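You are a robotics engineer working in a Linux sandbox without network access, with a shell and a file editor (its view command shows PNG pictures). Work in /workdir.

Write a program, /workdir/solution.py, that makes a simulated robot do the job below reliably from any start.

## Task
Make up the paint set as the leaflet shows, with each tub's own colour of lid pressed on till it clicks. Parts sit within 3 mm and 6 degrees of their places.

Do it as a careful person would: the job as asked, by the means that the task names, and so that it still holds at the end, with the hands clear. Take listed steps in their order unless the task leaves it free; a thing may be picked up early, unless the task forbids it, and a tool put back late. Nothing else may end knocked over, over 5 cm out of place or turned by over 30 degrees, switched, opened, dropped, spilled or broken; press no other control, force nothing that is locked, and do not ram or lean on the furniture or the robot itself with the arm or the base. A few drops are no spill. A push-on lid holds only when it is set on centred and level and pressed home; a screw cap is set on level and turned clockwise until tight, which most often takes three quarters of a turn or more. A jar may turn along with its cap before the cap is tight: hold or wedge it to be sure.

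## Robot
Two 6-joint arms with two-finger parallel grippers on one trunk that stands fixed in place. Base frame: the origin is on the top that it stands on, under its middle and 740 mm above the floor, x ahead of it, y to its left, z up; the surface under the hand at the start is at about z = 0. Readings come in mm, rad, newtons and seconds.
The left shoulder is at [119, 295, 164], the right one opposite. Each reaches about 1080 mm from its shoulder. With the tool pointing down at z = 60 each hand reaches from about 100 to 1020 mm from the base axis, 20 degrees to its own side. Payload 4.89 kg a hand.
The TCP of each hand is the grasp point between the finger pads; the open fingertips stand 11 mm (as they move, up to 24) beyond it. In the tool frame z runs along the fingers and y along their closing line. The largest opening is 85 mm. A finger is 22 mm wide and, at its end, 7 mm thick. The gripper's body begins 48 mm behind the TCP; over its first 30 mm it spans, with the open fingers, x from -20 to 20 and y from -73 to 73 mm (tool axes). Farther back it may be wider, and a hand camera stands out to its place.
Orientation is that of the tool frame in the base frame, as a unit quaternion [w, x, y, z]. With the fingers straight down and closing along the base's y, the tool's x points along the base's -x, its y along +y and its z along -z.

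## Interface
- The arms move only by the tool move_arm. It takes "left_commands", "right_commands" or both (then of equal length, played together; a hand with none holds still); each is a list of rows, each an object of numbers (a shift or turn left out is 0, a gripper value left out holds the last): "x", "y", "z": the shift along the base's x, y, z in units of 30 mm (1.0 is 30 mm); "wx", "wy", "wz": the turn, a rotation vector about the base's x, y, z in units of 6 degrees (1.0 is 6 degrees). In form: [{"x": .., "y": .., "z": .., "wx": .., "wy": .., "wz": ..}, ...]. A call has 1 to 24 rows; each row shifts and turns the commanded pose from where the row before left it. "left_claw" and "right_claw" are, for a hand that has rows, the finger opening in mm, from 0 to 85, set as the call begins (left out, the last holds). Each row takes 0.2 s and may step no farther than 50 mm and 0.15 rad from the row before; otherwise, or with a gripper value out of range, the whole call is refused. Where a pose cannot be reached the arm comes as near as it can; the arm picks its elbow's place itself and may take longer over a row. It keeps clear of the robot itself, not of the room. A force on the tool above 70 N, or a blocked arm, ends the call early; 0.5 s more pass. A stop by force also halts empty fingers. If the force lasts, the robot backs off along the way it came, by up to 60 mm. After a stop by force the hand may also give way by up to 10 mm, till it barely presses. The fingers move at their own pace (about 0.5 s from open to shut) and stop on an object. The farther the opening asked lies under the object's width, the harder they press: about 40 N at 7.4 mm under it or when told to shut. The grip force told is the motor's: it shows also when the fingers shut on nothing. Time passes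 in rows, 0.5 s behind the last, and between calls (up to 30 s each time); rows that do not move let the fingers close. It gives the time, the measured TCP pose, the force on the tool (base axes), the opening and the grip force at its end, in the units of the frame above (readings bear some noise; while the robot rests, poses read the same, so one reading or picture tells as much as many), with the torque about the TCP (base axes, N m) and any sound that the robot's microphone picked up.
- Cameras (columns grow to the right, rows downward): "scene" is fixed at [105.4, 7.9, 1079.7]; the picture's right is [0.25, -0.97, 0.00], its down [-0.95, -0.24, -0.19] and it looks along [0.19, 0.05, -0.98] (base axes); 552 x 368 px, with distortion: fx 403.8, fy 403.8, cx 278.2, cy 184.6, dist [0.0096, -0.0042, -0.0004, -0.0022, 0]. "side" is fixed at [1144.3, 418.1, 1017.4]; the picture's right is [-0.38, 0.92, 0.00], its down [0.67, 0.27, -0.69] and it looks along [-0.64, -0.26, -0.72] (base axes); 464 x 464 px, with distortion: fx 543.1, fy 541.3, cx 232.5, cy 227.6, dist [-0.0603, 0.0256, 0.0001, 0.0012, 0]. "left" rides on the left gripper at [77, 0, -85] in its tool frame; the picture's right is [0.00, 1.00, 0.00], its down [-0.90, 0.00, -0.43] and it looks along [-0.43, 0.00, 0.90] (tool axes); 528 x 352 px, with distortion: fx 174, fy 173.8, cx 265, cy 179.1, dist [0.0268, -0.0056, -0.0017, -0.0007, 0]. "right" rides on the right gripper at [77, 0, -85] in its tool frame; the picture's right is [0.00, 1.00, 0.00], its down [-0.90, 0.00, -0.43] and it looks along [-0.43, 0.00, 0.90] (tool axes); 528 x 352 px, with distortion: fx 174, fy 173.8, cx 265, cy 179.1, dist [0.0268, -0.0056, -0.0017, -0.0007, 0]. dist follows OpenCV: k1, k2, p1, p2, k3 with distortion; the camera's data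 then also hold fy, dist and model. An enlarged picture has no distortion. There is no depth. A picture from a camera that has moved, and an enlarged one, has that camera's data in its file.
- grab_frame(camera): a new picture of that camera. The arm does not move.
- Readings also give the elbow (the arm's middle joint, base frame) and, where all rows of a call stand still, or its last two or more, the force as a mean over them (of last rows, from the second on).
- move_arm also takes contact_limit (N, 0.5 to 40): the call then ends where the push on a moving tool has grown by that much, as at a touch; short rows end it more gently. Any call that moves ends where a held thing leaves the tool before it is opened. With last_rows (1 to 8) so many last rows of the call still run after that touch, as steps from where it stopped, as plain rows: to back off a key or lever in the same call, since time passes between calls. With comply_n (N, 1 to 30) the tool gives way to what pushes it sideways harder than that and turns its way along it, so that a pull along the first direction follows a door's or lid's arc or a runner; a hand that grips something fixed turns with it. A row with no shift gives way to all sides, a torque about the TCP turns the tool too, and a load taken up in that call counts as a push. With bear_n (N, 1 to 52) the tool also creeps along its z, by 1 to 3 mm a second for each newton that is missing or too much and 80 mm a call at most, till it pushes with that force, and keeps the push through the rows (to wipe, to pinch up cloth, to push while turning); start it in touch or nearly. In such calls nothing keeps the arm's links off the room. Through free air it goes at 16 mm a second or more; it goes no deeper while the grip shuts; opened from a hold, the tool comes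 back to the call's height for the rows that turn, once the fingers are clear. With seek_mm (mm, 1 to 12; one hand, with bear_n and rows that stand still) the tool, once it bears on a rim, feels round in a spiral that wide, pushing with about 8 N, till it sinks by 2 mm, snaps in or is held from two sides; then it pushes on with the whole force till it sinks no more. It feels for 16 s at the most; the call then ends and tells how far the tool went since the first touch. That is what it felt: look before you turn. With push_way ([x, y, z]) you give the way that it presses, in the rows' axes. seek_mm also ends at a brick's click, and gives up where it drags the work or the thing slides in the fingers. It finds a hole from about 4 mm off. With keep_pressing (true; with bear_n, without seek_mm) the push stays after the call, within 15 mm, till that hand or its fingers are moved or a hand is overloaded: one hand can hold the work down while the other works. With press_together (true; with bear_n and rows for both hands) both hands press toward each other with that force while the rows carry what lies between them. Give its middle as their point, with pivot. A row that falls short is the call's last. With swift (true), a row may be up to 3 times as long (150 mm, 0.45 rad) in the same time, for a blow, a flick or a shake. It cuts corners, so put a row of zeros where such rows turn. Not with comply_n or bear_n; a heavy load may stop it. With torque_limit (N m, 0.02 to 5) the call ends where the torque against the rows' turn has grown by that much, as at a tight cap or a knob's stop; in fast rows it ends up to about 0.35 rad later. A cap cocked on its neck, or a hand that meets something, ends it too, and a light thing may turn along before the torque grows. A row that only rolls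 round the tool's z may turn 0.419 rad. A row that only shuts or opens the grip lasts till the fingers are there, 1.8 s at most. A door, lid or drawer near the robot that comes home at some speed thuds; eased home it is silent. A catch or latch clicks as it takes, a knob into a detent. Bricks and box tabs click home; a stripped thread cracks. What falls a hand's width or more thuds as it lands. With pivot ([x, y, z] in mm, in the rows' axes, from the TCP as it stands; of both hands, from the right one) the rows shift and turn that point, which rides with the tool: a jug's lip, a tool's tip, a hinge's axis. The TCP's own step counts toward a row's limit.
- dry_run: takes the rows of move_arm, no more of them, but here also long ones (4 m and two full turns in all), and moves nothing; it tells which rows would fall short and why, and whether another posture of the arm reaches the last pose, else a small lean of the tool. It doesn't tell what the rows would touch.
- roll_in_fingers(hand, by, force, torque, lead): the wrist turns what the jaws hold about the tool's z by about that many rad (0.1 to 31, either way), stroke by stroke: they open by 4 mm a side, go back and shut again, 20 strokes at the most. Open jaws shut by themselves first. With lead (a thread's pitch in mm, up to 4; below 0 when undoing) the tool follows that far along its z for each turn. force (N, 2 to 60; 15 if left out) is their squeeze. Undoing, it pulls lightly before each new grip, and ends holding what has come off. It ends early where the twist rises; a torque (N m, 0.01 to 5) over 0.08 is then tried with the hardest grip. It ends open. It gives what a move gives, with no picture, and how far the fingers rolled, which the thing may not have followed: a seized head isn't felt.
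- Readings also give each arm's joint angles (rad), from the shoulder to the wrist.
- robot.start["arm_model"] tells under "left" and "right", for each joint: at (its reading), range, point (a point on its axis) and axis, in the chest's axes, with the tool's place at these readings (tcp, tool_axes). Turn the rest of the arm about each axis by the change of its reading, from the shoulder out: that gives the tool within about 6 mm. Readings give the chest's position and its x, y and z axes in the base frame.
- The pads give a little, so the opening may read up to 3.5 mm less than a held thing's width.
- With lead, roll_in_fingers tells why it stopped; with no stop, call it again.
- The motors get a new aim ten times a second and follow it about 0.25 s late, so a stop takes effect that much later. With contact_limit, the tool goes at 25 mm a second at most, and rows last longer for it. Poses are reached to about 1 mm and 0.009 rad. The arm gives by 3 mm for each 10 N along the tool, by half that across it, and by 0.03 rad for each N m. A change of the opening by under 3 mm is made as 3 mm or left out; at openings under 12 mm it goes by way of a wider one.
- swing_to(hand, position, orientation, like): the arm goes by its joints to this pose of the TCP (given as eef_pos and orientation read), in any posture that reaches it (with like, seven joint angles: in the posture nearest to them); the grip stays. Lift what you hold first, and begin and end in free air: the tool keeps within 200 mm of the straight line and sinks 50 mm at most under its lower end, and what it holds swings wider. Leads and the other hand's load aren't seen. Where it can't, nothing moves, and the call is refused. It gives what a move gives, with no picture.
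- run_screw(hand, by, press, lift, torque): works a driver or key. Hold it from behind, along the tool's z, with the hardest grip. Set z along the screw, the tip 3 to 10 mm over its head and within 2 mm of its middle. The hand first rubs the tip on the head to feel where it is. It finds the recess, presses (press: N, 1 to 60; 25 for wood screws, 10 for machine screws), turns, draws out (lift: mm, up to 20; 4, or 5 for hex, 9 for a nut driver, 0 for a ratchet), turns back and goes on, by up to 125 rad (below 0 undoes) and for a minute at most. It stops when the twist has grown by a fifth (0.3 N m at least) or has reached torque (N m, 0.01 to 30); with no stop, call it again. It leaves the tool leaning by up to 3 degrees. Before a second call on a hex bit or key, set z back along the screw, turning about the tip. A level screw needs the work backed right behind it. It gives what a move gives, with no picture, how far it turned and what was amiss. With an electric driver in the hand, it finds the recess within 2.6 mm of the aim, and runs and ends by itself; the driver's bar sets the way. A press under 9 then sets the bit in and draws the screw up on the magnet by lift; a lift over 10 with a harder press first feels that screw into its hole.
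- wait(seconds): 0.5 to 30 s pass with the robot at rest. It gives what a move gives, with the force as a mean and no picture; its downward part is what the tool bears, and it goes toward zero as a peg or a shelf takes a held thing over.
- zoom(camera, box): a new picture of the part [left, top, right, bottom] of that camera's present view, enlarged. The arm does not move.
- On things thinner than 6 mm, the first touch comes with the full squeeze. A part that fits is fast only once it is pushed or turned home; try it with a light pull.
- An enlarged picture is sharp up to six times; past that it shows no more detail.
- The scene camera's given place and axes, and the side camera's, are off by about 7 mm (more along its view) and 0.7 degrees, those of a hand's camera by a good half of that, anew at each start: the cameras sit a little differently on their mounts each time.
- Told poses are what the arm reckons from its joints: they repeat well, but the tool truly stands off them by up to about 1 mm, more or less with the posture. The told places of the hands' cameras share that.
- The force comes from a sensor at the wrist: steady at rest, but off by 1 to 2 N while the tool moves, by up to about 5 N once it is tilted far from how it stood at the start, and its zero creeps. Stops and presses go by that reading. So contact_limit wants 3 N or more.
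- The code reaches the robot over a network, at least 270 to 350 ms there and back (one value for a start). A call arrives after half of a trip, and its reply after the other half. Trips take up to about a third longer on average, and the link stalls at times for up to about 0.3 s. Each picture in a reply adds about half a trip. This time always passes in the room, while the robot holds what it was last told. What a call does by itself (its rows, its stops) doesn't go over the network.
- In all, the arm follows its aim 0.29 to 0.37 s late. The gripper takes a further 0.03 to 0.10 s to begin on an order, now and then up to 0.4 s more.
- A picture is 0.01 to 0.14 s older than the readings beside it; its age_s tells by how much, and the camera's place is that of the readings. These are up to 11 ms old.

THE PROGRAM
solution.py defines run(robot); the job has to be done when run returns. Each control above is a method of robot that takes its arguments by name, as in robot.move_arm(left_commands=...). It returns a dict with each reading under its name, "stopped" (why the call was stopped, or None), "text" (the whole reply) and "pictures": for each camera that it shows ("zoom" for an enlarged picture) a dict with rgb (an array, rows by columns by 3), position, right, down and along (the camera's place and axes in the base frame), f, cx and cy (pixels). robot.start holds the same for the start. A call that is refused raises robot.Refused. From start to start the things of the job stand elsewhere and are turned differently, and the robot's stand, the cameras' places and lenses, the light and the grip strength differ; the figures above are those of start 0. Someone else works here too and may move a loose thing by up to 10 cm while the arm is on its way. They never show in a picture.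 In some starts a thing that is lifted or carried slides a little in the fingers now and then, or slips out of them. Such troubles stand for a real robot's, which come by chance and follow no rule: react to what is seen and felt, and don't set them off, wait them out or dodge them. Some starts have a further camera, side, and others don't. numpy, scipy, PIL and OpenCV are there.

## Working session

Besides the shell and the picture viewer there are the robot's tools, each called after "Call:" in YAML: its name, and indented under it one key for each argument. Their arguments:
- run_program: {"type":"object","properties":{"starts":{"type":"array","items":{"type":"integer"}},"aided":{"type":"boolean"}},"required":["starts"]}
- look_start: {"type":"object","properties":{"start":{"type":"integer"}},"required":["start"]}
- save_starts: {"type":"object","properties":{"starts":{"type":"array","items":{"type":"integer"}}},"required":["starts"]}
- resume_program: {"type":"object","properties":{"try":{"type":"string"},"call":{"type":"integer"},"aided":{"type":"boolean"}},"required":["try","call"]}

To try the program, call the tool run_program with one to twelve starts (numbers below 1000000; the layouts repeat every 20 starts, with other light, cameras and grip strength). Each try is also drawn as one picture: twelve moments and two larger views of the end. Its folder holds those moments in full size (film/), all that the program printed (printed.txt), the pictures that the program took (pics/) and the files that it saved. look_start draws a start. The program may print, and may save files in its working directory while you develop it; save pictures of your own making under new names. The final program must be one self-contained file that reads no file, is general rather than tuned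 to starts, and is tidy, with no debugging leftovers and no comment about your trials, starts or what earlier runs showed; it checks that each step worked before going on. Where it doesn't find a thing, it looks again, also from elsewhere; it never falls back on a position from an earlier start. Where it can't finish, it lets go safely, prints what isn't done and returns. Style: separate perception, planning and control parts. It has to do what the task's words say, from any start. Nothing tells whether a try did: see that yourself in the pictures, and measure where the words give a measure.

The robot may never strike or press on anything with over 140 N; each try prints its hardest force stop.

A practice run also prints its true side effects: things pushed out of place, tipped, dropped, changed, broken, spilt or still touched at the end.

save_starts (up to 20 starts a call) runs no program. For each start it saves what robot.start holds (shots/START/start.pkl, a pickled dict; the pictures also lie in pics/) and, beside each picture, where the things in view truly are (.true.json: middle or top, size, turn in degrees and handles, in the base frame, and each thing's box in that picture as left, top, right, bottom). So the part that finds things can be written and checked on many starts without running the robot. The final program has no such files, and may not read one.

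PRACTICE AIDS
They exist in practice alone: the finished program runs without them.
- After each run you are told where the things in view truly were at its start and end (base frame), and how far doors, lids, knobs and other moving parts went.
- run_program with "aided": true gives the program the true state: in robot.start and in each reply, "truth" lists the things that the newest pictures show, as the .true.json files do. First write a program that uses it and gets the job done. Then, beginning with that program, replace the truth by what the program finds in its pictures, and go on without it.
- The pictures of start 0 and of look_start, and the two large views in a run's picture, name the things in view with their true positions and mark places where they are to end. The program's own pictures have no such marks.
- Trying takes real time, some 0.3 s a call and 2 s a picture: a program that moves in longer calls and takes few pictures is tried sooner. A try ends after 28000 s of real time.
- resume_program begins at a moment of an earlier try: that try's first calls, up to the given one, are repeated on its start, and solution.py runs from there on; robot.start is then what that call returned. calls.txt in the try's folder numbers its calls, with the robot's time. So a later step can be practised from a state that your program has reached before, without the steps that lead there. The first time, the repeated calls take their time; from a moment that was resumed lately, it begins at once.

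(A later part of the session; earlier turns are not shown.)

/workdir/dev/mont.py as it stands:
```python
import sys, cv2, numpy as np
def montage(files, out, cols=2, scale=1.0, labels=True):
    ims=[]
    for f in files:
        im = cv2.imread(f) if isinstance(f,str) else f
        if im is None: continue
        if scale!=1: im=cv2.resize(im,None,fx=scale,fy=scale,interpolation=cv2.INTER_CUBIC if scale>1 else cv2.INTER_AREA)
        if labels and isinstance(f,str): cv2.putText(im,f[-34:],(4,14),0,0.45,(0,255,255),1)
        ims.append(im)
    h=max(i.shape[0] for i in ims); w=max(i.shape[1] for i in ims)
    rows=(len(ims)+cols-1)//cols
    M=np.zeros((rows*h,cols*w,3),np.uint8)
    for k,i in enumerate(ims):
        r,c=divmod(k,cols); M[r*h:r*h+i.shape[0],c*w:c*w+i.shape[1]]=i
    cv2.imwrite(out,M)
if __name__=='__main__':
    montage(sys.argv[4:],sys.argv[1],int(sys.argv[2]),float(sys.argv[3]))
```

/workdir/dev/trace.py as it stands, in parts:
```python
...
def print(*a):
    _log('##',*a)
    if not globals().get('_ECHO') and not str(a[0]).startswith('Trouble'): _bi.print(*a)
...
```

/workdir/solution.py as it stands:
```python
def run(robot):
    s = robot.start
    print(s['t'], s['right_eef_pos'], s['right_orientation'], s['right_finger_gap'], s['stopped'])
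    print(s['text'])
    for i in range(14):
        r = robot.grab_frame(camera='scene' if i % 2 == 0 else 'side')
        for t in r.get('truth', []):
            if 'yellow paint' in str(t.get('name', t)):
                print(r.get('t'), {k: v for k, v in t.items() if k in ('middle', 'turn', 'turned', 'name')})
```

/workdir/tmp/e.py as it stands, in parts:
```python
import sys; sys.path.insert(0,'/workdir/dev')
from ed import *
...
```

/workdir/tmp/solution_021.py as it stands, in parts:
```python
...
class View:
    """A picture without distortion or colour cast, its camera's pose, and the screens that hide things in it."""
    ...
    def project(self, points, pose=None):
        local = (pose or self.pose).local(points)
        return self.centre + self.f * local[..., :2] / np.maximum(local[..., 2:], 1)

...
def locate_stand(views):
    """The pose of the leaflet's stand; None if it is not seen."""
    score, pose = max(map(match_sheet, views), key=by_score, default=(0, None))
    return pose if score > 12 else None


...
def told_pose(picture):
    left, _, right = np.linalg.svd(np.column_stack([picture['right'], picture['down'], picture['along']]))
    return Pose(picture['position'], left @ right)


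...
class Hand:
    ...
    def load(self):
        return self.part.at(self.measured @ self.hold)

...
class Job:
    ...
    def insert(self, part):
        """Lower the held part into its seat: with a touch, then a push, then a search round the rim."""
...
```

Call:
resume_program:
  try: "021_start16"
  call: 132
  aided: true

```text
start 16: the program ran to its end; ended at 285 s after 14 calls; force stops 0; side effects: ps tub yellow on the floor; picture: runs/022_start16/film.png
truly, at the start (base frame, mm): paint holder middle [360.0, 0.0, 19.0], turned -90.0 degrees; red paint tub middle [245.0, 26.0, 15.0], turned -147.0 degrees; orange paint tub middle [487.0, 255.0, 15.0], turned -152.0 degrees; yellow paint tub middle [221.0, 315.0, 15.0], turned 109.0 degrees; green paint tub middle [346.0, 206.0, 15.0], turned -110.0 degrees; blue paint tub middle [427.0, 169.0, 15.0], turned 28.0 degrees; purple paint tub middle [336.0, 310.0, 15.0], turned -89.0 degrees; chubby brush middle [400.0, -187.0, 83.0], turned -107.0 degrees; red tub lid middle [343.0, -330.0, 6.0], turned 150.0 degrees; orange tub lid middle [519.0, -172.0, 6.0], turned 163.0 degrees; yellow tub lid middle [598.0, -207.0, 6.0], turned 22.0 degrees; green tub lid middle [496.0, 69.0, 6.0], turned 36.0 degrees; blue tub lid middle [105.0, -178.0, 6.0], turned -137.0 degrees; purple tub lid middle [203.0, -48.0, 6.0], turned -135.0 degrees; sealed thickener tub middle [720.0, 540.0, 40.0], turned -78.0 degrees; leaflet middle [641.0, 133.0, 133.0], turned -91.0 degrees
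truly, at the end (base frame, mm): paint holder middle [360.0, 0.0, 19.0], turned -90.0 degrees; red paint tub middle [245.0, 26.0, 15.0], turned -147.0 degrees; orange paint tub middle [487.0, 255.0, 15.0], turned -152.0 degrees; yellow paint tub middle [-333.0, 735.0, -724.0], turned -176.0 degrees; green paint tub middle [346.0, 206.0, 15.0], turned -110.0 degrees; blue paint tub middle [427.0, 169.0, 15.0], turned 28.0 degrees; purple paint tub middle [336.0, 310.0, 15.0], turned -89.0 degrees; chubby brush middle [400.0, -187.0, 83.0], turned -107.0 degrees; red tub lid middle [343.0, -330.0, 6.0], turned 150.0 degrees; orange tub lid middle [519.0, -172.0, 6.0], turned 163.0 degrees; yellow tub lid middle [598.0, -207.0, 6.0], turned 22.0 degrees; green tub lid middle [496.0, 69.0, 6.0], turned 36.0 degrees; blue tub lid middle [105.0, -178.0, 6.0], turned -137.0 degrees; purple tub lid middle [203.0, -48.0, 6.0], turned -135.0 degrees; brush block middle [400.0, -187.0, 18.0], turned -107.0 degrees; leaflet middle [641.0, 133.0, 133.0], turned -91.0 degrees
277.9 [215.0, 92.8, 90.4] [0.114, -0.003, 0.985, 0.127] 22.3 stopped in row 5 (right hand): the held thing left the tool; the commanded pose is now the measured one
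t: 277.9
left_eef_pos: [-401.7, 731.1, 280.4]
left_orientation: [-0.001, 0.985, -0.172, -0.002]
left_ft_force: [0.4, 0.5, -0.4]
left_ft_torque: [-0.05, 0.05, 0.0]
left_finger_gap: 85.2
left_gripper_force: 0.1
left_joint angles: [-2.793, 0.126, 0.0, 1.609, 1.737, 1.569, 0.003]
left_elbow: [13.0, 445.0, 585.9]
right_eef_pos: [215.0, 92.8, 90.4]
right_orientation: [0.114, -0.003, 0.985, 0.127]
right_ft_force: [0.3, -0.2, 1.0]
right_ft_torque: [-0.06, 0.1, 0.05]
right_finger_gap: 22.3
right_gripper_force: 0.1
right_joint angles: [1.058, 0.213, 0.0, 2.206, 2.754, 1.644, 1.038]
right_elbow: [97.8, -338.1, 578.9]
right joints allow a turn about the tool's z of: [1.92, -4.014]
chest position: [-0.1, -0.1, 164.2]
chest axes: [[1.0, 0.0, 0.0], [0.0, 1.0, 0.0], [0.0, 0.0, 1.0]]
stopped in row 5 (right hand): the held thing left the tool; the commanded pose is now the measured one
None {'name': 'yellow paint tub'}
None {'name': 'yellow paint tub'}
None {'name': 'yellow paint tub'}
None {'name': 'yellow paint tub'}
None {'name': 'yellow paint tub'}
None {'name': 'yellow paint tub'}
None {'name': 'yellow paint tub'}
None {'name': 'yellow paint tub'}
None {'name': 'yellow paint tub'}
None {'name': 'yellow paint tub'}
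None {'name': 'yellow paint tub'}
None {'name': 'yellow paint tub'}
None {'name': 'yellow paint tub'}
None {'name': 'yellow paint tub'}
```

```bash
cd /workdir && cp tmp/solution_021.py solution.py; P=runs/022_start16/pics; ls $P | grep png | tail -16; python dev/mont.py tmp/m.png 3 1 $(ls $P/*scene.png | tail -7 | head -6); python - <<'EOF'
import json,glob
for f in sorted(glob.glob('/workdir/runs/022_start16/pics/*.true.json'))[-14:]:
    d=json.load(open(f))
    d=d if isinstance(d,list) else d.get('things',d)
    print(f[-22:], [t for t in d if 'yellow paint' in t['name']])
EOF
```

```text
164_scene.png
165_side.png
166_scene.png
167_side.png
168_scene.png
169_side.png
170_scene.png
171_side.png
172_scene.png
173_side.png
174_scene.png
175_side.png
176_scene.png
177_side.png
```

View /workdir/tmp/m.png

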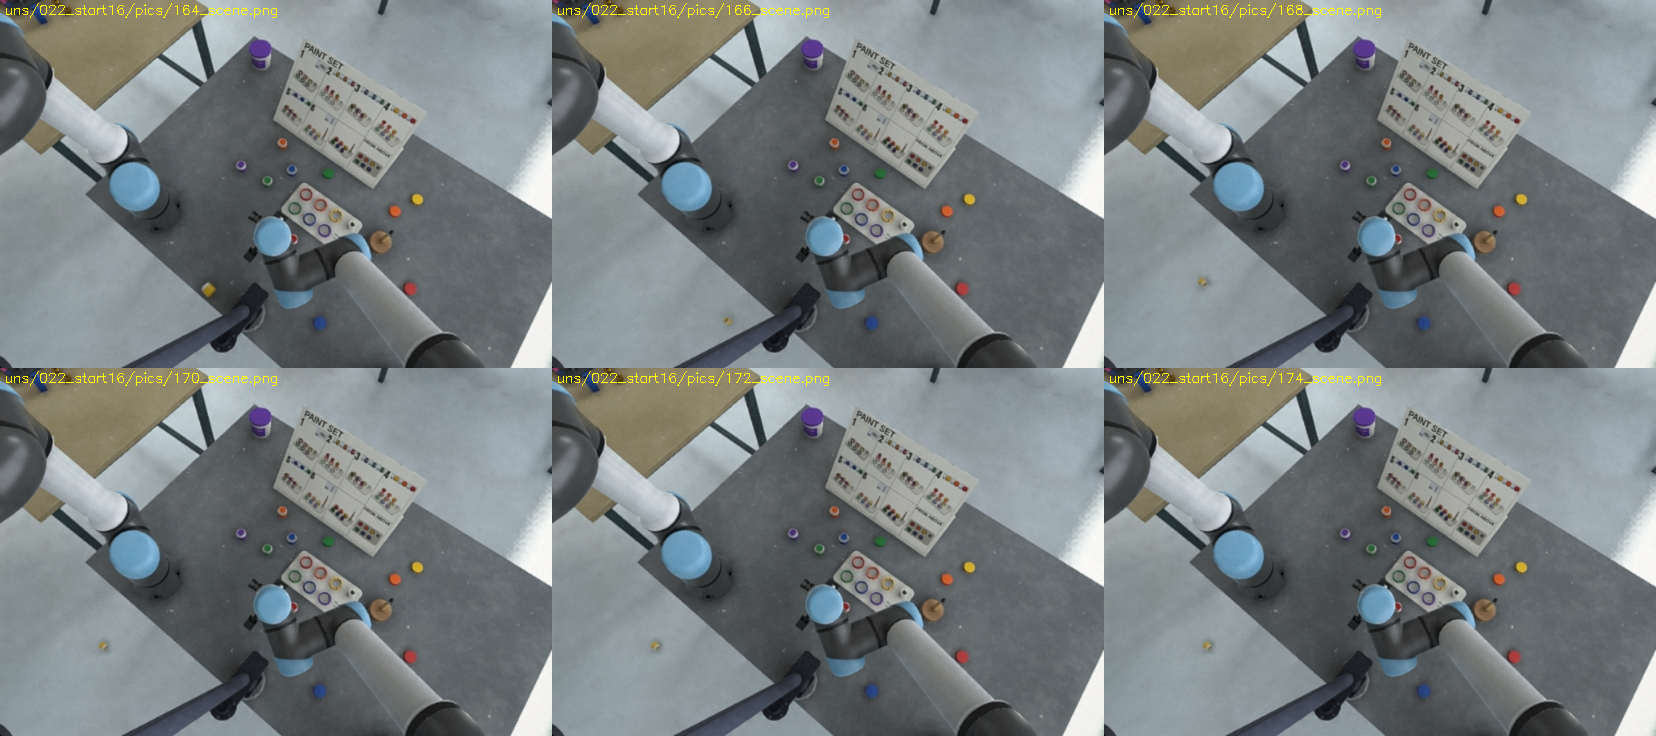

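```bash
cd /workdir && md5sum solution.py && ls runs | sed 's/.*start//' | sort -n | uniq | tr '\n' ' '; echo; ls shots | sort -n | tr '\n' ' '; echo; P=runs/021_start17/pics; ls $P | grep png | sed -n 10,45p | tr '\n' ' '; python dev/mont.py tmp/m.png 4 0.72 $(ls $P/*.png | sed -n 17,32p)
```

```text
deedcffcea8aabc6fc36b614610f50f3  solution.py
0 1 2 3 4 5 6 9 10 11 12 13 14 15 16 17 18 19 23 27 28 29 40 41 42 44 45 46 47 48 49 61 62 63 64 66 67 68 69 80 81 85 87 
0 1 2 3 4 5 6 7 8 9 20 21 22 23 24 25 26 27 28 29 40 41 42 43 44 45 46 47 48 49 60 61 62 63 64 65 66 67 68 69 80 81 82 83 84 85 86 87 88 89 
024_left.png 028_zoom.png 032_zoom.png 036_zoom.png 039_zoom.png 043_left.png 047_zoom.png 057_zoom.png 065_zoom.png 077_zoom.png 080_zoom.png 084_zoom.png 088_zoom.png 091_right.png 094_zoom.png 106_right.png 109_zoom.png 114_zoom.png 118_zoom.png 121_zoom.png 130_zoom.png 136_zoom.png 139_right.png 142_zoom.png 152_zoom.png 158_zoom.png 162_right.png 165_zoom.png 174_zoom.png 179_zoom.png 183_right.png 186_zoom.png 195_zoom.png 200_zoom.png 203_right.png 207_zoom.png 
```

View /workdir/tmp/m.png

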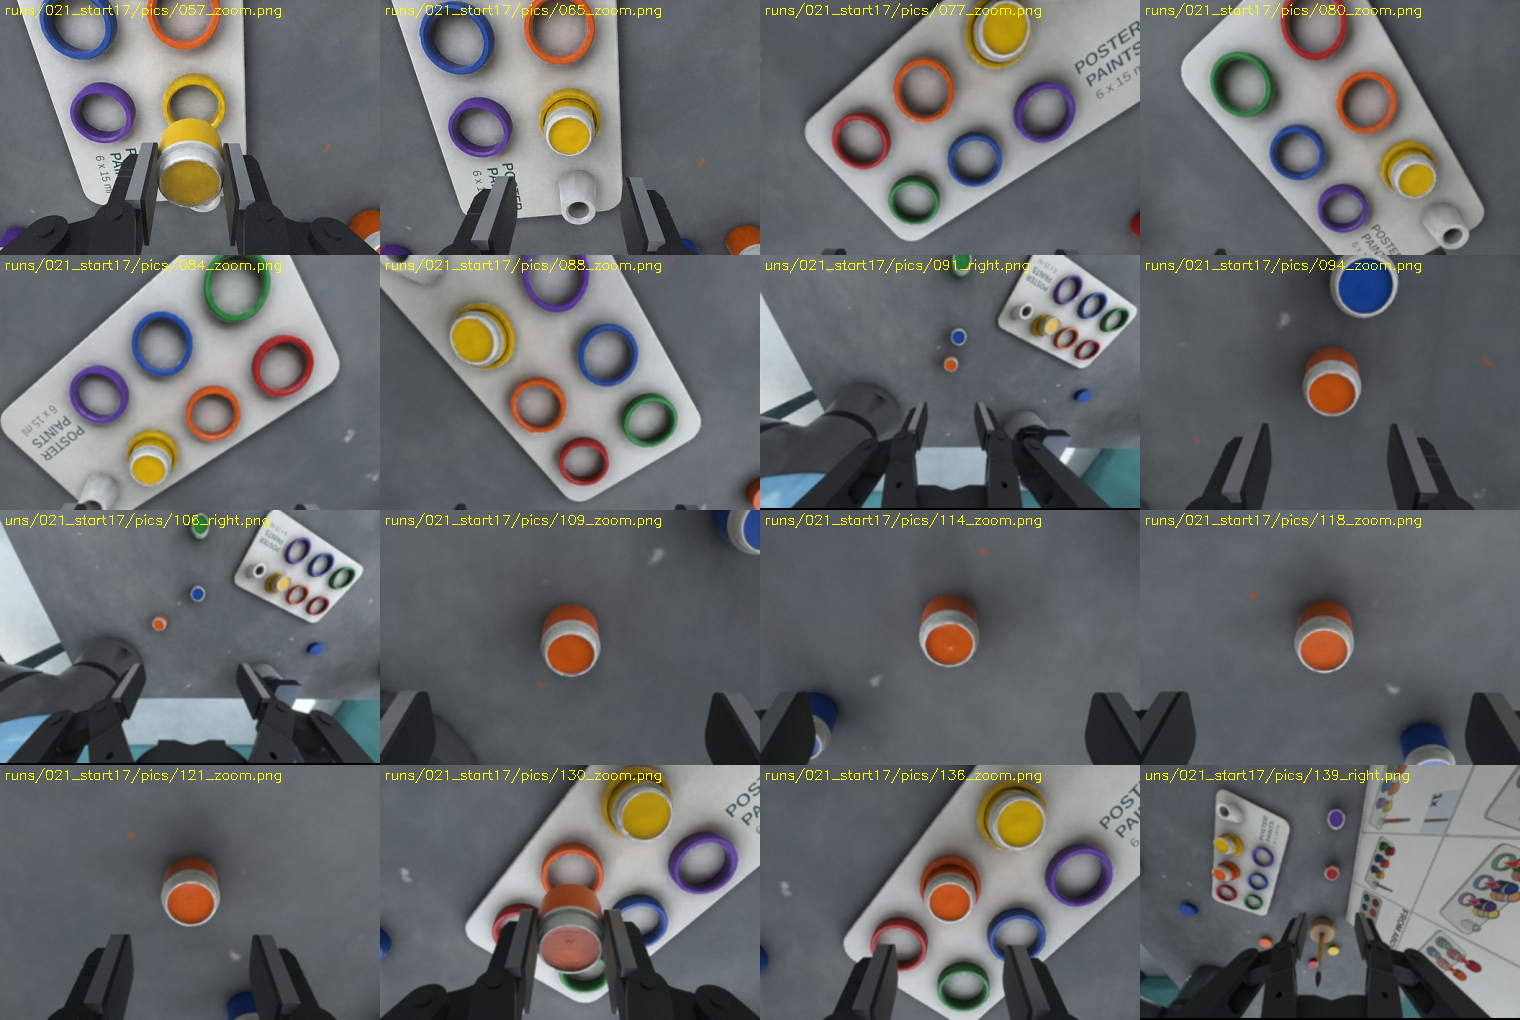

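```bash
cd /workdir && cat > tmp/leaf.py <<'EOF'
import sys, glob, json, cv2, numpy as np
sys.path.insert(0,'/workdir'); sys.path.insert(0,'/workdir/dev')
import importlib.util
spec=importlib.util.spec_from_file_location('sol','/workdir/tmp/solution_021.py'); S=importlib.util.module_from_spec(spec); sys.modules['sol']=S; spec.loader.exec_module(S)
from mont import montage
out=[]
for n in range(10,20):
    d=f'/workdir/runs/021_start{n}/pics'
    def load(f):
        j=json.load(open(f[:-4]+'.json')); j['rgb']=cv2.imread(f)[...,::-1].copy(); return j
    f=sorted(glob.glob(d+'/*_scene.png'))[1]
    p=load(f)
    v=S.View(p,S.told_pose(p),[])
    st=S.locate_stand([v])
    if st is None: print(n,'no stand'); continue
    sheet=st@S.SHEET
    ys,zs=np.meshgrid(np.linspace(215,-215,520),np.linspace(310,0,375))
    pts=sheet(np.stack([0*ys,ys,zs],-1).reshape(-1,3))
    px=v.project(pts).reshape(375,520,2).astype(np.float32)
    im=cv2.remap(cv2.imread(f),px[...,0],px[...,1],cv2.INTER_CUBIC)
    cv2.putText(im,str(n),(470,20),0,0.7,(0,0,255),2)
    out.append(im)
montage(out,'/workdir/tmp/m.png',4,0.8)
EOF
python tmp/leaf.py
```

```text
(no output)
```

View /workdir/tmp/m.png

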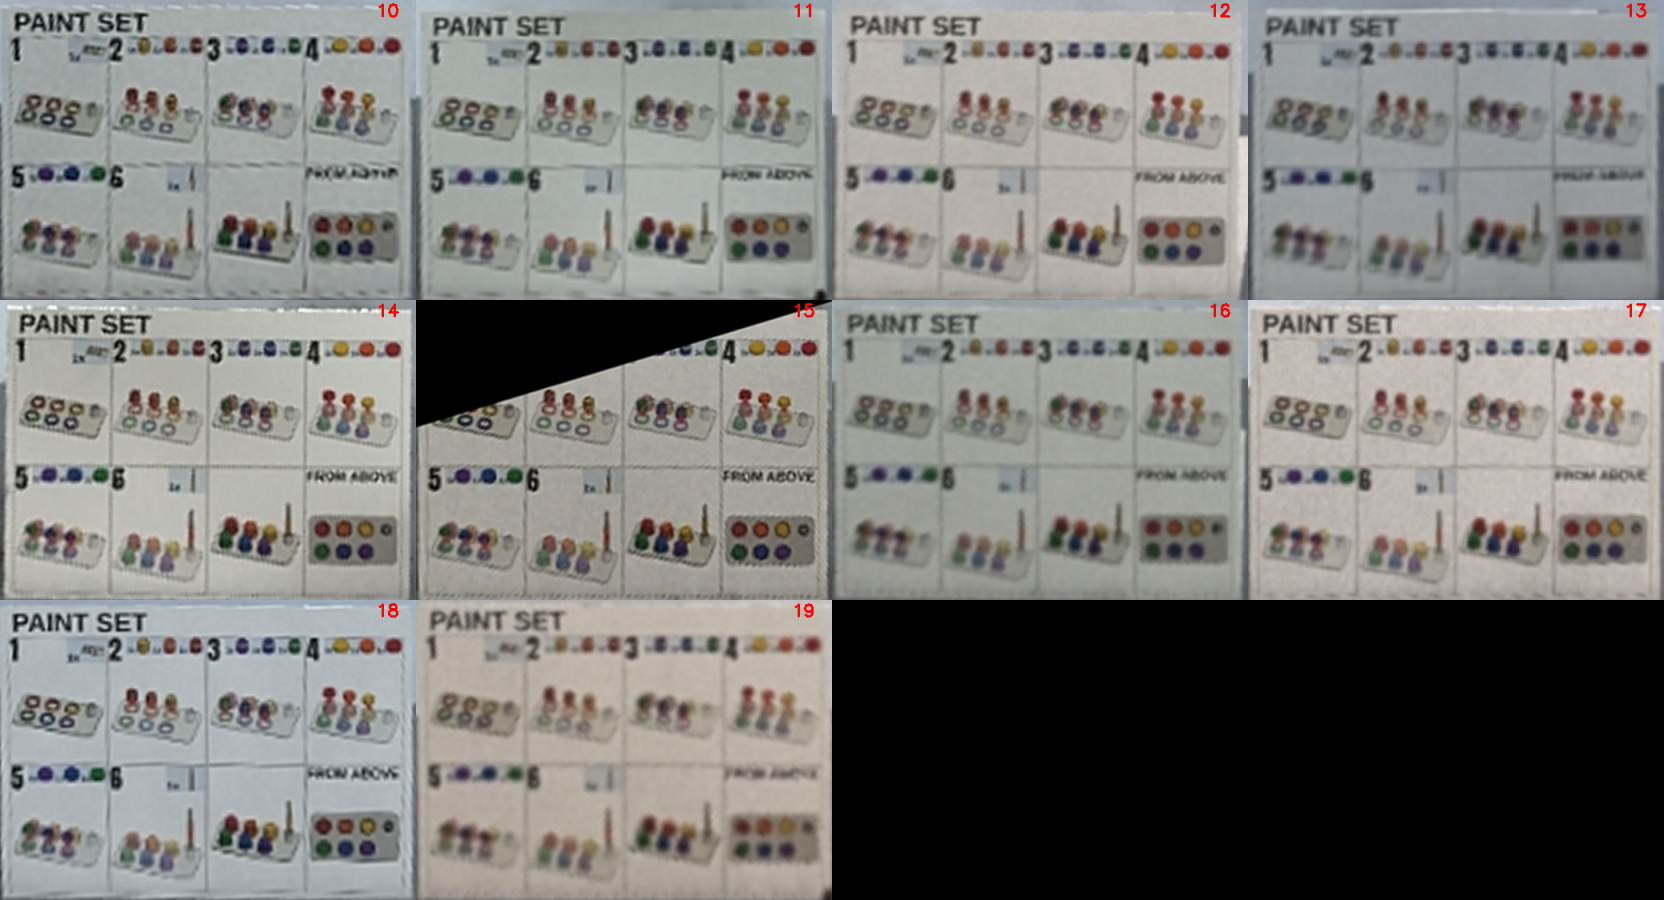

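Call:
run_program:
  starts: [100,101,102,103,104,105,106,107,108,109,110,116]
  aided: false

```text
start 100: the program ran to its end; ended at 582 s after 326 calls; force stops 0; side effects: none; picture: runs/023_start100/film.png
truly, at the start (base frame, mm): paint holder middle [357.0, 199.0, 19.0], turned 1.0 degrees; red paint tub middle [303.0, 316.0, 15.0], turned 59.0 degrees; orange paint tub middle [378.0, -35.0, 15.0], turned 112.0 degrees; yellow paint tub middle [442.0, 307.0, 15.0], turned -9.0 degrees; green paint tub middle [222.0, 56.0, 15.0], turned -45.0 degrees; blue paint tub middle [509.0, 329.0, 15.0], turned -153.0 degrees; purple paint tub middle [189.0, 285.0, 15.0], turned -6.0 degrees; chubby brush middle [491.0, -42.0, 83.0], turned -88.0 degrees; red tub lid middle [527.0, -210.0, 6.0], turned 110.0 degrees; orange tub lid middle [437.0, -266.0, 6.0], turned -3.0 degrees; yellow tub lid middle [299.0, -255.0, 6.0], turned -93.0 degrees; green tub lid middle [465.0, -119.0, 6.0], turned -68.0 degrees; blue tub lid middle [266.0, -15.0, 6.0], turned -130.0 degrees; purple tub lid middle [372.0, -126.0, 6.0], turned -69.0 degrees; leaflet middle [658.0, 141.0, 133.0], turned -87.0 degrees; brush block middle [491.0, -42.0, 18.0], turned -88.0 degrees
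truly, at the end (base frame, mm): paint holder middle [357.0, 199.0, 19.0], turned 1.0 degrees; red paint tub middle [275.0, 227.0, 23.0], turned 59.0 degrees; orange paint tub middle [333.0, 228.0, 23.0], turned 157.0 degrees; yellow paint tub middle [391.0, 230.0, 23.0], turned -9.0 degrees; green paint tub middle [276.0, 166.0, 23.0], turned -30.0 degrees; blue paint tub middle [335.0, 168.0, 23.0], turned 177.0 degrees; purple paint tub middle [392.0, 169.0, 23.0], turned -21.0 degrees; chubby brush middle [446.0, 231.0, 83.0], turned -57.0 degrees; red tub lid middle [275.0, 227.0, 37.0], turned 140.0 degrees; orange tub lid middle [333.0, 228.0, 37.0], turned 28.0 degrees; yellow tub lid middle [391.0, 230.0, 37.0], turned -50.0 degrees; green tub lid middle [276.0, 166.0, 37.0], turned -53.0 degrees; blue tub lid middle [335.0, 168.0, 37.0], turned -100.0 degrees; purple tub lid middle [392.0, 169.0, 37.0], turned -39.0 degrees
The paint set is made up.

start 101: the program ran to its end; ended at 507 s after 292 calls; force stops 0; side effects: none; picture: runs/023_start101/film.png
truly, at the start (base frame, mm): paint holder middle [188.0, 152.0, 19.0], turned 150.0 degrees; red paint tub middle [444.0, 269.0, 15.0], turned 7.0 degrees; orange paint tub middle [181.0, 385.0, 15.0], turned 114.0 degrees; yellow paint tub middle [395.0, 345.0, 15.0], turned 78.0 degrees; green paint tub middle [205.0, 309.0, 15.0], turned -95.0 degrees; blue paint tub middle [383.0, 130.0, 15.0], turned -116.0 degrees; purple paint tub middle [465.0, 163.0, 15.0], turned 65.0 degrees; chubby brush middle [400.0, 4.0, 83.0], turned -110.0 degrees; red tub lid middle [119.0, -40.0, 6.0], turned 165.0 degrees; orange tub lid middle [506.0, -110.0, 6.0], turned -179.0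 degrees; yellow tub lid middle [291.0, -60.0, 6.0], turned -67.0 degrees; green tub lid middle [535.0, -2.0, 6.0], turned 143.0 degrees; blue tub lid middle [441.0, -198.0, 6.0], turned -83.0 degrees; purple tub lid middle [253.0, -173.0, 6.0], turned 42.0 degrees; leaflet middle [634.0, 255.0, 133.0], turned -93.0 degrees; brush block middle [400.0, 4.0, 18.0], turned -110.0 degrees
truly, at the end (base frame, mm): paint holder middle [188.0, 152.0, 19.0], turned 150.0 degrees; red paint tub middle [244.0, 85.0, 23.0], turned 7.0 degrees; orange paint tub middle [193.0, 114.0, 23.0], turned 99.0 degrees; yellow paint tub middle [144.0, 143.0, 23.0], turned 78.0 degrees; green paint tub middle [274.0, 138.0, 23.0], turned -110.0 degrees; blue paint tub middle [224.0, 166.0, 23.0], turned -100.0 degrees; purple paint tub middle [173.0, 195.0, 23.0], turned 94.0 degrees; chubby brush middle [95.0, 170.0, 83.0], turned -80.0 degrees; red tub lid middle [244.0, 85.0, 37.0], turned 165.0 degrees; orange tub lid middle [193.0, 114.0, 37.0], turned -134.0 degrees; yellow tub lid middle [144.0, 143.0, 37.0], turned -37.0 degrees; green tub lid middle [274.0, 138.0, 37.0], turned 158.0 degrees; blue tub lid middle [224.0, 166.0, 37.0], turned -23.0 degrees; purple tub lid middle [173.0, 195.0, 37.0], turned 86.0 degrees
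The paint set is made up.

start 102: the program ran to its end; ended at 588 s after 323 calls; force stops 0; side effects: none; picture: runs/023_start102/film.png
truly, at the start (base frame, mm): paint holder middle [360.0, 0.0, 19.0], turned -90.0 degrees; red paint tub middle [382.0, 240.0, 15.0], turned 35.0 degrees; orange paint tub middle [499.0, 40.0, 15.0], turned 41.0 degrees; yellow paint tub middle [498.0, 175.0, 15.0], turned -100.0 degrees; green paint tub middle [443.0, 345.0, 15.0], turned -140.0 degrees; blue paint tub middle [146.0, 17.0, 15.0], turned 146.0 degrees; purple paint tub middle [312.0, 273.0, 15.0], turned -97.0 degrees; chubby brush middle [486.0, -79.0, 83.0], turned -87.0 degrees; red tub lid middle [490.0, 114.0, 6.0], turned -67.0 degrees; orange tub lid middle [213.0, -185.0, 6.0], turned 104.0 degrees; yellow tub lid middle [225.0, 33.0, 6.0], turned 1.0 degrees; green tub lid middle [289.0, -210.0, 6.0], turned -118.0 degrees; blue tub lid middle [286.0, -276.0, 6.0], turned -159.0 degrees; purple tub lid middle [219.0, -57.0, 6.0], turned 156.0 degrees; leaflet middle [674.0, 92.0, 133.0], turned -87.0 degrees; brush block middle [486.0, -79.0, 18.0], turned -87.0 degrees
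truly, at the end (base frame, mm): paint holder middle [360.0, 0.0, 19.0], turned -90.0 degrees; red paint tub middle [390.0, 81.0, 23.0], turned 20.0 degrees; orange paint tub middle [390.0, 23.0, 23.0], turned 40.0 degrees; yellow paint tub middle [390.0, -35.0, 23.0], turned -116.0 degrees; green paint tub middle [330.0, 81.0, 23.0], turned 175.0 degrees; blue paint tub middle [330.0, 23.0, 23.0], turned 131.0 degrees; purple paint tub middle [330.0, -35.0, 23.0], turned -128.0 degrees; chubby brush middle [389.0, -91.0, 83.0], turned -87.0 degrees; red tub lid middle [390.0, 81.0, 37.0], turned -83.0 degrees; orange tub lid middle [390.0, 23.0, 37.0], turned 118.0 degrees; yellow tub lid middle [390.0, -35.0, 37.0], turned 16.0 degrees; green tub lid middle [330.0, 81.0, 37.0], turned -88.0 degrees; blue tub lid middle [330.0, 23.0, 37.0], turned -143.0 degrees; purple tub lid middle [330.0, -35.0, 37.0], turned 172.0 degrees
The paint set is made up.

start 103: the program ran to its end; ended at 627 s after 326 calls; force stops 0; side effects: none; picture: runs/023_start103/film.png
truly, at the start (base frame, mm): paint holder middle [235.0, 129.0, 19.0], turned -57.0 degrees; red paint tub middle [423.0, 220.0, 15.0], turned 121.0 degrees; orange paint tub middle [504.0, 229.0, 15.0], turned -41.0 degrees; yellow paint tub middle [257.0, 322.0, 15.0], turned -47.0 degrees; green paint tub middle [401.0, 275.0, 15.0], turned 165.0 degrees; blue paint tub middle [487.0, 105.0, 15.0], turned 11.0 degrees; purple paint tub middle [418.0, 49.0, 15.0], turned -11.0 degrees; chubby brush middle [515.0, -67.0, 83.0], turned -95.0 degrees; red tub lid middle [361.0, -196.0, 6.0], turned 178.0 degrees; orange tub lid middle [287.0, -77.0, 6.0], turned -154.0 degrees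; yellow tub lid middle [207.0, -154.0, 6.0], turned -94.0 degrees; green tub lid middle [220.0, -239.0, 6.0], turned 125.0 degrees; blue tub lid middle [407.0, -69.0, 6.0], turned 4.0 degrees; purple tub lid middle [437.0, -210.0, 6.0], turned -70.0 degrees; leaflet middle [672.0, 98.0, 133.0], turned -91.0 degrees; brush block middle [515.0, -67.0, 18.0], turned -95.0 degrees
truly, at the end (base frame, mm): paint holder middle [235.0, 129.0, 19.0], turned -57.0 degrees; red paint tub middle [215.0, 215.0, 23.0], turned 136.0 degrees; orange paint tub middle [248.0, 166.0, 23.0], turned -26.0 degrees; yellow paint tub middle [279.0, 117.0, 23.0], turned -47.0 degrees; green paint tub middle [165.0, 181.0, 23.0], turned 180.0 degrees; blue paint tub middle [197.0, 132.0, 23.0], turned 40.0 degrees; purple paint tub middle [230.0, 84.0, 23.0], turned 3.0 degrees; chubby brush middle [310.0, 71.0, 83.0], turned -95.0 degrees; red tub lid middle [215.0, 215.0, 37.0], turned -137.0 degrees; orange tub lid middle [248.0, 166.0, 37.0], turned -124.0 degrees; yellow tub lid middle [279.0, 117.0, 37.0], turned -80.0 degrees; green tub lid middle [165.0, 181.0, 37.0], turned -160.0 degrees; blue tub lid middle [197.0, 132.0, 37.0], turned 33.0 degrees; purple tub lid middle [230.0, 84.0, 37.0], turned 6.0 degrees
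The paint set is made up.

start 104: the program ran to its end; ended at 537 s after 309 calls; force stops 0; side effects: none; picture: runs/023_start104/film.png
truly, at the start (base frame, mm): paint holder middle [233.0, 69.0, 19.0], turned -96.0 degrees; red paint tub middle [228.0, -115.0, 15.0], turned 172.0 degrees; orange paint tub middle [289.0, 296.0, 15.0], turned 128.0 degrees; yellow paint tub middle [80.0, 220.0, 15.0], turned 79.0 degrees; green paint tub middle [347.0, 179.0, 15.0], turned 71.0 degrees; blue paint tub middle [422.0, 201.0, 15.0], turned 108.0 degrees; purple paint tub middle [207.0, 362.0, 15.0], turned 44.0 degrees; chubby brush middle [399.0, 14.0, 83.0], turned -88.0 degrees; red tub lid middle [165.0, 264.0, 6.0], turned 4.0 degrees; orange tub lid middle [92.0, -85.0, 6.0], turned 69.0 degrees; yellow tub lid middle [346.0, -158.0, 6.0], turned 150.0 degrees; green tub lid middle [105.0, 130.0, 6.0], turned -126.0 degrees; blue tub lid middle [380.0, -261.0, 6.0], turned 59.0 degrees; purple tub lid middle [169.0, -144.0, 6.0], turned -127.0 degrees; leaflet middle [571.0, 146.0, 133.0], turned -92.0 degrees; brush block middle [399.0, 14.0, 18.0], turned -88.0 degrees
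truly, at the end (base frame, mm): paint holder middle [233.0, 69.0, 19.0], turned -96.0 degrees; red paint tub middle [271.0, 148.0, 23.0], turned -173.0 degrees; orange paint tub middle [265.0, 90.0, 23.0], turned 113.0 degrees; yellow paint tub middle [260.0, 33.0, 23.0], turned 63.0 degrees; green paint tub middle [212.0, 154.0, 23.0], turned 85.0 degrees; blue paint tub middle [206.0, 96.0, 23.0], turned 123.0 degrees; purple paint tub middle [200.0, 39.0, 23.0], turned 59.0 degrees; chubby brush middle [254.0, -24.0, 83.0], turned -73.0 degrees; red tub lid middle [271.0, 148.0, 37.0], turned -26.0 degrees; orange tub lid middle [265.0, 90.0, 37.0], turned 69.0 degrees; yellow tub lid middle [260.0, 33.0, 37.0], turned -180.0 degrees; green tub lid middle [212.0, 154.0, 37.0], turned -141.0 degrees; blue tub lid middle [206.0, 96.0, 37.0], turned 120.0 degrees; purple tub lid middle [200.0, 39.0, 37.0], turned -112.0 degrees
Trouble: the brush is not as it was seen.
The paint set is made up.

start 105: the program ran to its end; ended at 590 s after 332 calls; force stops 0; side effects: none; picture: runs/023_start105/film.png
truly, at the start (base frame, mm): paint holder middle [199.0, 65.0, 19.0], turned 21.0 degrees; red paint tub middle [422.0, 65.0, 15.0], turned 145.0 degrees; orange paint tub middle [251.0, 339.0, 15.0], turned -40.0 degrees; yellow paint tub middle [503.0, 137.0, 15.0], turned -2.0 degrees; green paint tub middle [416.0, -74.0, 15.0], turned 114.0 degrees; blue paint tub middle [442.0, 233.0, 15.0], turned 82.0 degrees; purple paint tub middle [498.0, 63.0, 15.0], turned -98.0 degrees; chubby brush middle [499.0, -79.0, 83.0], turned -84.0 degrees; red tub lid middle [546.0, -250.0, 6.0], turned 163.0 degrees; orange tub lid middle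 [459.0, -209.0, 6.0], turned 132.0 degrees; yellow tub lid middle [142.0, -96.0, 6.0], turned -114.0 degrees; green tub lid middle [406.0, -313.0, 6.0], turned -18.0 degrees; blue tub lid middle [218.0, -144.0, 6.0], turned 71.0 degrees; purple tub lid middle [316.0, -242.0, 6.0], turned 17.0 degrees; leaflet middle [672.0, 169.0, 133.0], turned -89.0 degrees; brush block middle [499.0, -79.0, 18.0], turned -84.0 degrees
truly, at the end (base frame, mm): paint holder middle [199.0, 65.0, 19.0], turned 21.0 degrees; red paint tub middle [112.0, 65.0, 23.0], turned 175.0 degrees; orange paint tub middle [167.0, 86.0, 23.0], turned -41.0 degrees; yellow paint tub middle [221.0, 106.0, 23.0], turned -33.0 degrees; green paint tub middle [133.0, 9.0, 23.0], turned 9.0 degrees; blue paint tub middle [188.0, 29.0, 23.0], turned 82.0 degrees; purple paint tub middle [242.0, 50.0, 23.0], turned -82.0 degrees; chubby brush middle [273.0, 125.0, 83.0], turned -54.0 degrees; red tub lid middle [112.0, 65.0, 37.0], turned -136.0 degrees; orange tub lid middle [167.0, 86.0, 37.0], turned 178.0 degrees; yellow tub lid middle [221.0, 106.0, 37.0], turned -114.0 degrees; green tub lid middle [133.0, 9.0, 37.0], turned 41.0 degrees; blue tub lid middle [188.0, 29.0, 37.0], turned 86.0 degrees; purple tub lid middle [242.0, 50.0, 37.0], turned 62.0 degrees
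Trouble: the fingers did not close on the orange lid.
The paint set is made up.

start 106: the program ran to its end; ended at 646 s after 345 calls; force stops 0; side effects: none; picture: runs/023_start106/film.png
truly, at the start (base frame, mm): paint holder middle [276.0, -107.0, 19.0], turned -177.0 degrees; red paint tub middle [132.0, 186.0, 15.0], turned -178.0 degrees; orange paint tub middle [304.0, -3.0, 15.0], turned -94.0 degrees; yellow paint tub middle [454.0, 103.0, 15.0], turned 62.0 degrees; green paint tub middle [232.0, 292.0, 15.0], turned 37.0 degrees; blue paint tub middle [331.0, 288.0, 15.0], turned -25.0 degrees; purple paint tub middle [492.0, 203.0, 15.0], turned -107.0 degrees; chubby brush middle [526.0, -124.0, 83.0], turned -99.0 degrees; red tub lid middle [247.0, 6.0, 6.0], turned -117.0 degrees; orange tub lid middle [560.0, -219.0, 6.0], turned -86.0 degrees; yellow tub lid middle [447.0, -159.0, 6.0], turned -21.0 degrees; green tub lid middle [522.0, 23.0, 6.0], turned -93.0 degrees; blue tub lid middle [292.0, -252.0, 6.0], turned 131.0 degrees; purple tub lid middle [352.0, -359.0, 6.0], turned -131.0 degrees; leaflet middle [683.0, 106.0, 133.0], turned -89.0 degrees; brush block middle [526.0, -124.0, 18.0], turned -99.0 degrees
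truly, at the end (base frame, mm): paint holder middle [276.0, -107.0, 19.0], turned -178.0 degrees; red paint tub middle [360.0, -134.0, 23.0], turned 159.0 degrees; orange paint tub middle [301.0, -137.0, 23.0], turned -106.0 degrees; yellow paint tub middle [243.0, -139.0, 23.0], turned 29.0 degrees; green paint tub middle [357.0, -75.0, 23.0], turned 6.0 degrees; blue paint tub middle [299.0, -76.0, 23.0], turned -55.0 degrees; purple paint tub middle [241.0, -79.0, 23.0], turned -107.0 degrees; chubby brush middle [187.0, -141.0, 83.0], turned -133.0 degrees; red tub lid middle [360.0, -134.0, 37.0], turned -127.0 degrees; orange tub lid middle [301.0, -137.0, 37.0], turned -23.0 degrees; yellow tub lid middle [243.0, -139.0, 37.0], turned 21.0 degrees; green tub lid middle [357.0, -75.0, 37.0], turned -109.0 degrees; blue tub lid middle [299.0, -76.0, 37.0], turned 146.0 degrees; purple tub lid middle [241.0, -79.0, 37.0], turned -71.0 degrees
Trouble: the fingers did not close on the red tub.
The paint set is made up.

start 107: the program ran to its end; ended at 641 s after 363 calls; force stops 0; side effects: none; picture: runs/023_start107/film.png
truly, at the start (base frame, mm): paint holder middle [322.0, 60.0, 19.0], turned -88.0 degrees; red paint tub middle [316.0, 257.0, 15.0], turned -65.0 degrees; orange paint tub middle [203.0, 128.0, 15.0], turned 151.0 degrees; yellow paint tub middle [138.0, 173.0, 15.0], turned 154.0 degrees; green paint tub middle [92.0, 231.0, 15.0], turned -82.0 degrees; blue paint tub middle [380.0, 289.0, 15.0], turned -128.0 degrees; purple paint tub middle [355.0, 368.0, 15.0], turned -158.0 degrees; chubby brush middle [446.0, -7.0, 83.0], turned -85.0 degrees; red tub lid middle [440.0, 106.0, 6.0], turned 59.0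 degrees; orange tub lid middle [372.0, -119.0, 6.0], turned -127.0 degrees; yellow tub lid middle [341.0, -259.0, 6.0], turned 1.0 degrees; green tub lid middle [249.0, -277.0, 6.0], turned -70.0 degrees; blue tub lid middle [196.0, -91.0, 6.0], turned -87.0 degrees; purple tub lid middle [342.0, -192.0, 6.0], turned 87.0 degrees; leaflet middle [601.0, 128.0, 133.0], turned -93.0 degrees; brush block middle [446.0, -7.0, 18.0], turned -85.0 degrees
truly, at the end (base frame, mm): paint holder middle [322.0, 60.0, 19.0], turned -88.0 degrees; red paint tub middle [349.0, 143.0, 23.0], turned -79.0 degrees; orange paint tub middle [351.0, 85.0, 23.0], turned 136.0 degrees; yellow paint tub middle [354.0, 27.0, 23.0], turned 123.0 degrees; green paint tub middle [288.0, 141.0, 23.0], turned -96.0 degrees; blue paint tub middle [292.0, 83.0, 23.0], turned -128.0 degrees; purple paint tub middle [294.0, 24.0, 23.0], turned -173.0 degrees; chubby brush middle [356.0, -28.0, 83.0], turned -100.0 degrees; red tub lid middle [349.0, 143.0, 37.0], turned 74.0 degrees; orange tub lid middle [351.0, 85.0, 37.0], turned -112.0 degrees; yellow tub lid middle [354.0, 27.0, 37.0], turned 46.0 degrees; green tub lid middle [288.0, 141.0, 37.0], turned -24.0 degrees; blue tub lid middle [292.0, 83.0, 37.0], turned -86.0 degrees; purple tub lid middle [294.0, 24.0, 37.0], turned 116.0 degrees
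Trouble: the fingers did not close on the orange tub.
Trouble: the green tub slipped out of the fingers.
The paint set is made up.

start 108: the program ran to its end; ended at 632 s after 347 calls; force stops 0; side effects: none; picture: runs/023_start108/film.png
truly, at the start (base frame, mm): paint holder middle [259.0, 94.0, 19.0], turned -94.0 degrees; red paint tub middle [144.0, 81.0, 15.0], turned -70.0 degrees; orange paint tub middle [394.0, 205.0, 15.0], turned 120.0 degrees; yellow paint tub middle [185.0, 270.0, 15.0], turned -20.0 degrees; green paint tub middle [370.0, 32.0, 15.0], turned -117.0 degrees; blue paint tub middle [353.0, 283.0, 15.0], turned 152.0 degrees; purple paint tub middle [129.0, 299.0, 15.0], turned 27.0 degrees; chubby brush middle [327.0, -144.0, 83.0], turned -114.0 degrees; red tub lid middle [228.0, -127.0, 6.0], turned -28.0 degrees; orange tub lid middle [56.0, 92.0, 6.0], turned 25.0 degrees; yellow tub lid middle [110.0, -65.0, 6.0], turned -6.0 degrees; green tub lid middle [342.0, -227.0, 6.0], turned 161.0 degrees; blue tub lid middle [172.0, -205.0, 6.0], turned -153.0 degrees; purple tub lid middle [272.0, -269.0, 6.0], turned -96.0 degrees; leaflet middle [576.0, 168.0, 133.0], turned -90.0 degrees; brush block middle [327.0, -144.0, 18.0], turned -114.0 degrees
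truly, at the end (base frame, mm): paint holder middle [259.0, 94.0, 19.0], turned -94.0 degrees; red paint tub middle [296.0, 173.0, 23.0], turned -85.0 degrees; orange paint tub middle [292.0, 115.0, 23.0], turned 89.0 degrees; yellow paint tub middle [287.0, 58.0, 23.0], turned -36.0 degrees; green paint tub middle [236.0, 177.0, 23.0], turned -102.0 degrees; blue paint tub middle [231.0, 119.0, 23.0], turned 152.0 degrees; purple paint tub middle [228.0, 62.0, 23.0], turned 11.0 degrees; chubby brush middle [283.0, 2.0, 83.0], turned -114.0 degrees; red tub lid middle [296.0, 173.0, 37.0], turned 2.0 degrees; orange tub lid middle [292.0, 115.0, 37.0], turned 55.0 degrees; yellow tub lid middle [287.0, 58.0, 37.0], turned -7.0 degrees; green tub lid middle [236.0, 177.0, 37.0], turned 160.0 degrees; blue tub lid middle [231.0, 119.0, 37.0], turned -124.0 degrees; purple tub lid middle [228.0, 62.0, 37.0], turned -51.0 degrees
Trouble: the fingers did not close on the orange tub.
The paint set is made up.

start 109: the program ran to its end; ended at 630 s after 330 calls; force stops 0; side effects: none; picture: runs/023_start109/film.png
truly, at the start (base frame, mm): paint holder middle [222.0, 45.0, 19.0], turned -92.0 degrees; red paint tub middle [215.0, 348.0, 15.0], turned 4.0 degrees; orange paint tub middle [32.0, 151.0, 15.0], turned 110.0 degrees; yellow paint tub middle [101.0, 14.0, 15.0], turned -167.0 degrees; green paint tub middle [380.0, 105.0, 15.0], turned -113.0 degrees; blue paint tub middle [367.0, 314.0, 15.0], turned 73.0 degrees; purple paint tub middle [171.0, 258.0, 15.0], turned -91.0 degrees; chubby brush middle [348.0, 31.0, 83.0], turned -99.0 degrees; red tub lid middle [361.0, -131.0, 6.0], turned 15.0 degrees; orange tub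 lid middle [220.0, -214.0, 6.0], turned -106.0 degrees; yellow tub lid middle [380.0, -195.0, 6.0], turned -112.0 degrees; green tub lid middle [271.0, 244.0, 6.0], turned -130.0 degrees; blue tub lid middle [72.0, -81.0, 6.0], turned -85.0 degrees; purple tub lid middle [96.0, -143.0, 6.0], turned -137.0 degrees; leaflet middle [517.0, 178.0, 133.0], turned -88.0 degrees; brush block middle [348.0, 31.0, 18.0], turned -99.0 degrees
truly, at the end (base frame, mm): paint holder middle [222.0, 45.0, 19.0], turned -92.0 degrees; red paint tub middle [256.0, 125.0, 23.0], turned 19.0 degrees; orange paint tub middle [253.0, 67.0, 23.0], turned 141.0 degrees; yellow paint tub middle [250.0, 9.0, 23.0], turned -141.0 degrees; green paint tub middle [196.0, 128.0, 23.0], turned -97.0 degrees; blue paint tub middle [193.0, 70.0, 23.0], turned 73.0 degrees; purple paint tub middle [191.0, 12.0, 23.0], turned -106.0 degrees; chubby brush middle [248.0, -46.0, 83.0], turned -99.0 degrees; red tub lid middle [256.0, 125.0, 37.0], turned 15.0 degrees; orange tub lid middle [253.0, 67.0, 37.0], turned -91.0 degrees; yellow tub lid middle [250.0, 9.0, 37.0], turned -68.0 degrees; green tub lid middle [196.0, 128.0, 37.0], turned -130.0 degrees; blue tub lid middle [193.0, 70.0, 37.0], turned -55.0 degrees; purple tub lid middle [191.0, 12.0, 37.0], turned -92.0 degrees
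The paint set is made up.

start 110: the program ran to its end; ended at 610 s after 324 calls; force stops 0; side effects: none; picture: runs/023_start110/film.png
truly, at the start (base frame, mm): paint holder middle [220.0, -95.0, 19.0], turned 178.0 degrees; red paint tub middle [297.0, 176.0, 15.0], turned 175.0 degrees; orange paint tub middle [487.0, 248.0, 15.0], turned 111.0 degrees; yellow paint tub middle [375.0, 286.0, 15.0], turned -63.0 degrees; green paint tub middle [334.0, 37.0, 15.0], turned -97.0 degrees; blue paint tub middle [395.0, 61.0, 15.0], turned -61.0 degrees; purple paint tub middle [201.0, 198.0, 15.0], turned -35.0 degrees; chubby brush middle [427.0, -128.0, 83.0], turned -82.0 degrees; red tub lid middle [260.0, -361.0, 6.0], turned -70.0 degrees; orange tub lid middle [453.0, -215.0, 6.0], turned -124.0 degrees; yellow tub lid middle [304.0, -273.0, 6.0], turned 119.0 degrees; green tub lid middle [368.0, -366.0, 6.0], turned 42.0 degrees; blue tub lid middle [496.0, -329.0, 6.0], turned -43.0 degrees; purple tub lid middle [555.0, -202.0, 6.0], turned -106.0 degrees; leaflet middle [622.0, 81.0, 133.0], turned -91.0 degrees; brush block middle [427.0, -128.0, 18.0], turned -82.0 degrees
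truly, at the end (base frame, mm): paint holder middle [220.0, -95.0, 19.0], turned 178.0 degrees; red paint tub middle [301.0, -129.0, 23.0], turned 145.0 degrees; orange paint tub middle [243.0, -127.0, 23.0], turned 50.0 degrees; yellow paint tub middle [185.0, -124.0, 23.0], turned -138.0 degrees; green paint tub middle [303.0, -68.0, 23.0], turned -97.0 degrees; blue paint tub middle [245.0, -66.0, 23.0], turned -61.0 degrees; purple paint tub middle [187.0, -64.0, 23.0], turned -51.0 degrees; chubby brush middle [128.0, -121.0, 83.0], turned -52.0 degrees; red tub lid middle [301.0, -129.0, 37.0], turned -55.0 degrees; orange tub lid middle [243.0, -127.0, 37.0], turned -139.0 degrees; yellow tub lid middle [185.0, -124.0, 37.0], turned 119.0 degrees; green tub lid middle [303.0, -68.0, 37.0], turned 87.0 degrees; blue tub lid middle [245.0, -66.0, 37.0], turned 2.0 degrees; purple tub lid middle [187.0, -64.0, 37.0], turned -106.0 degrees
The paint set is made up.

start 116: the program ran to its end; ended at 620 s after 342 calls; force stops 0; side effects: none; picture: runs/023_start116/film.png
truly, at the start (base frame, mm): paint holder middle [360.0, 0.0, 19.0], turned -90.0 degrees; red paint tub middle [245.0, 25.0, 15.0], turned -147.0 degrees; orange paint tub middle [487.0, 255.0, 15.0], turned -152.0 degrees; yellow paint tub middle [221.0, 315.0, 15.0], turned 109.0 degrees; green paint tub middle [346.0, 206.0, 15.0], turned -110.0 degrees; blue paint tub middle [427.0, 169.0, 15.0], turned 28.0 degrees; purple paint tub middle [336.0, 310.0, 15.0], turned -89.0 degrees; chubby brush middle [400.0, -187.0, 83.0], turned -107.0 degrees; red tub lid middle [343.0, -330.0, 6.0], turned 150.0 degrees; orange tub lid middle [519.0, -172.0, 6.0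], turned 163.0 degrees; yellow tub lid middle [598.0, -207.0, 6.0], turned 22.0 degrees; green tub lid middle [496.0, 69.0, 6.0], turned 36.0 degrees; blue tub lid middle [105.0, -178.0, 6.0], turned -137.0 degrees; purple tub lid middle [203.0, -48.0, 6.0], turned -135.0 degrees; sealed thickener tub middle [720.0, 540.0, 40.0], turned -78.0 degrees; brush block middle [400.0, -187.0, 18.0], turned -107.0 degrees
truly, at the end (base frame, mm): paint holder middle [360.0, 0.0, 19.0], turned -90.0 degrees; red paint tub middle [391.0, 82.0, 23.0], turned -146.0 degrees; orange paint tub middle [391.0, 24.0, 23.0], turned -153.0 degrees; yellow paint tub middle [391.0, -34.0, 23.0], turned 83.0 degrees; green paint tub middle [330.0, 82.0, 23.0], turned -110.0 degrees; blue paint tub middle [331.0, 23.0, 23.0], turned 28.0 degrees; purple paint tub middle [330.0, -35.0, 23.0], turned -104.0 degrees; chubby brush middle [390.0, -90.0, 83.0], turned -107.0 degrees; red tub lid middle [391.0, 82.0, 37.0], turned -164.0 degrees; orange tub lid middle [391.0, 24.0, 37.0], turned -167.0 degrees; yellow tub lid middle [391.0, -34.0, 37.0], turned 52.0 degrees; green tub lid middle [330.0, 82.0, 37.0], turned 21.0 degrees; blue tub lid middle [331.0, 23.0, 37.0], turned -77.0 degrees; purple tub lid middle [330.0, -35.0, 37.0], turned -150.0 degrees
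Trouble: the fingers did not close on the yellow tub.
The paint set is made up.
```

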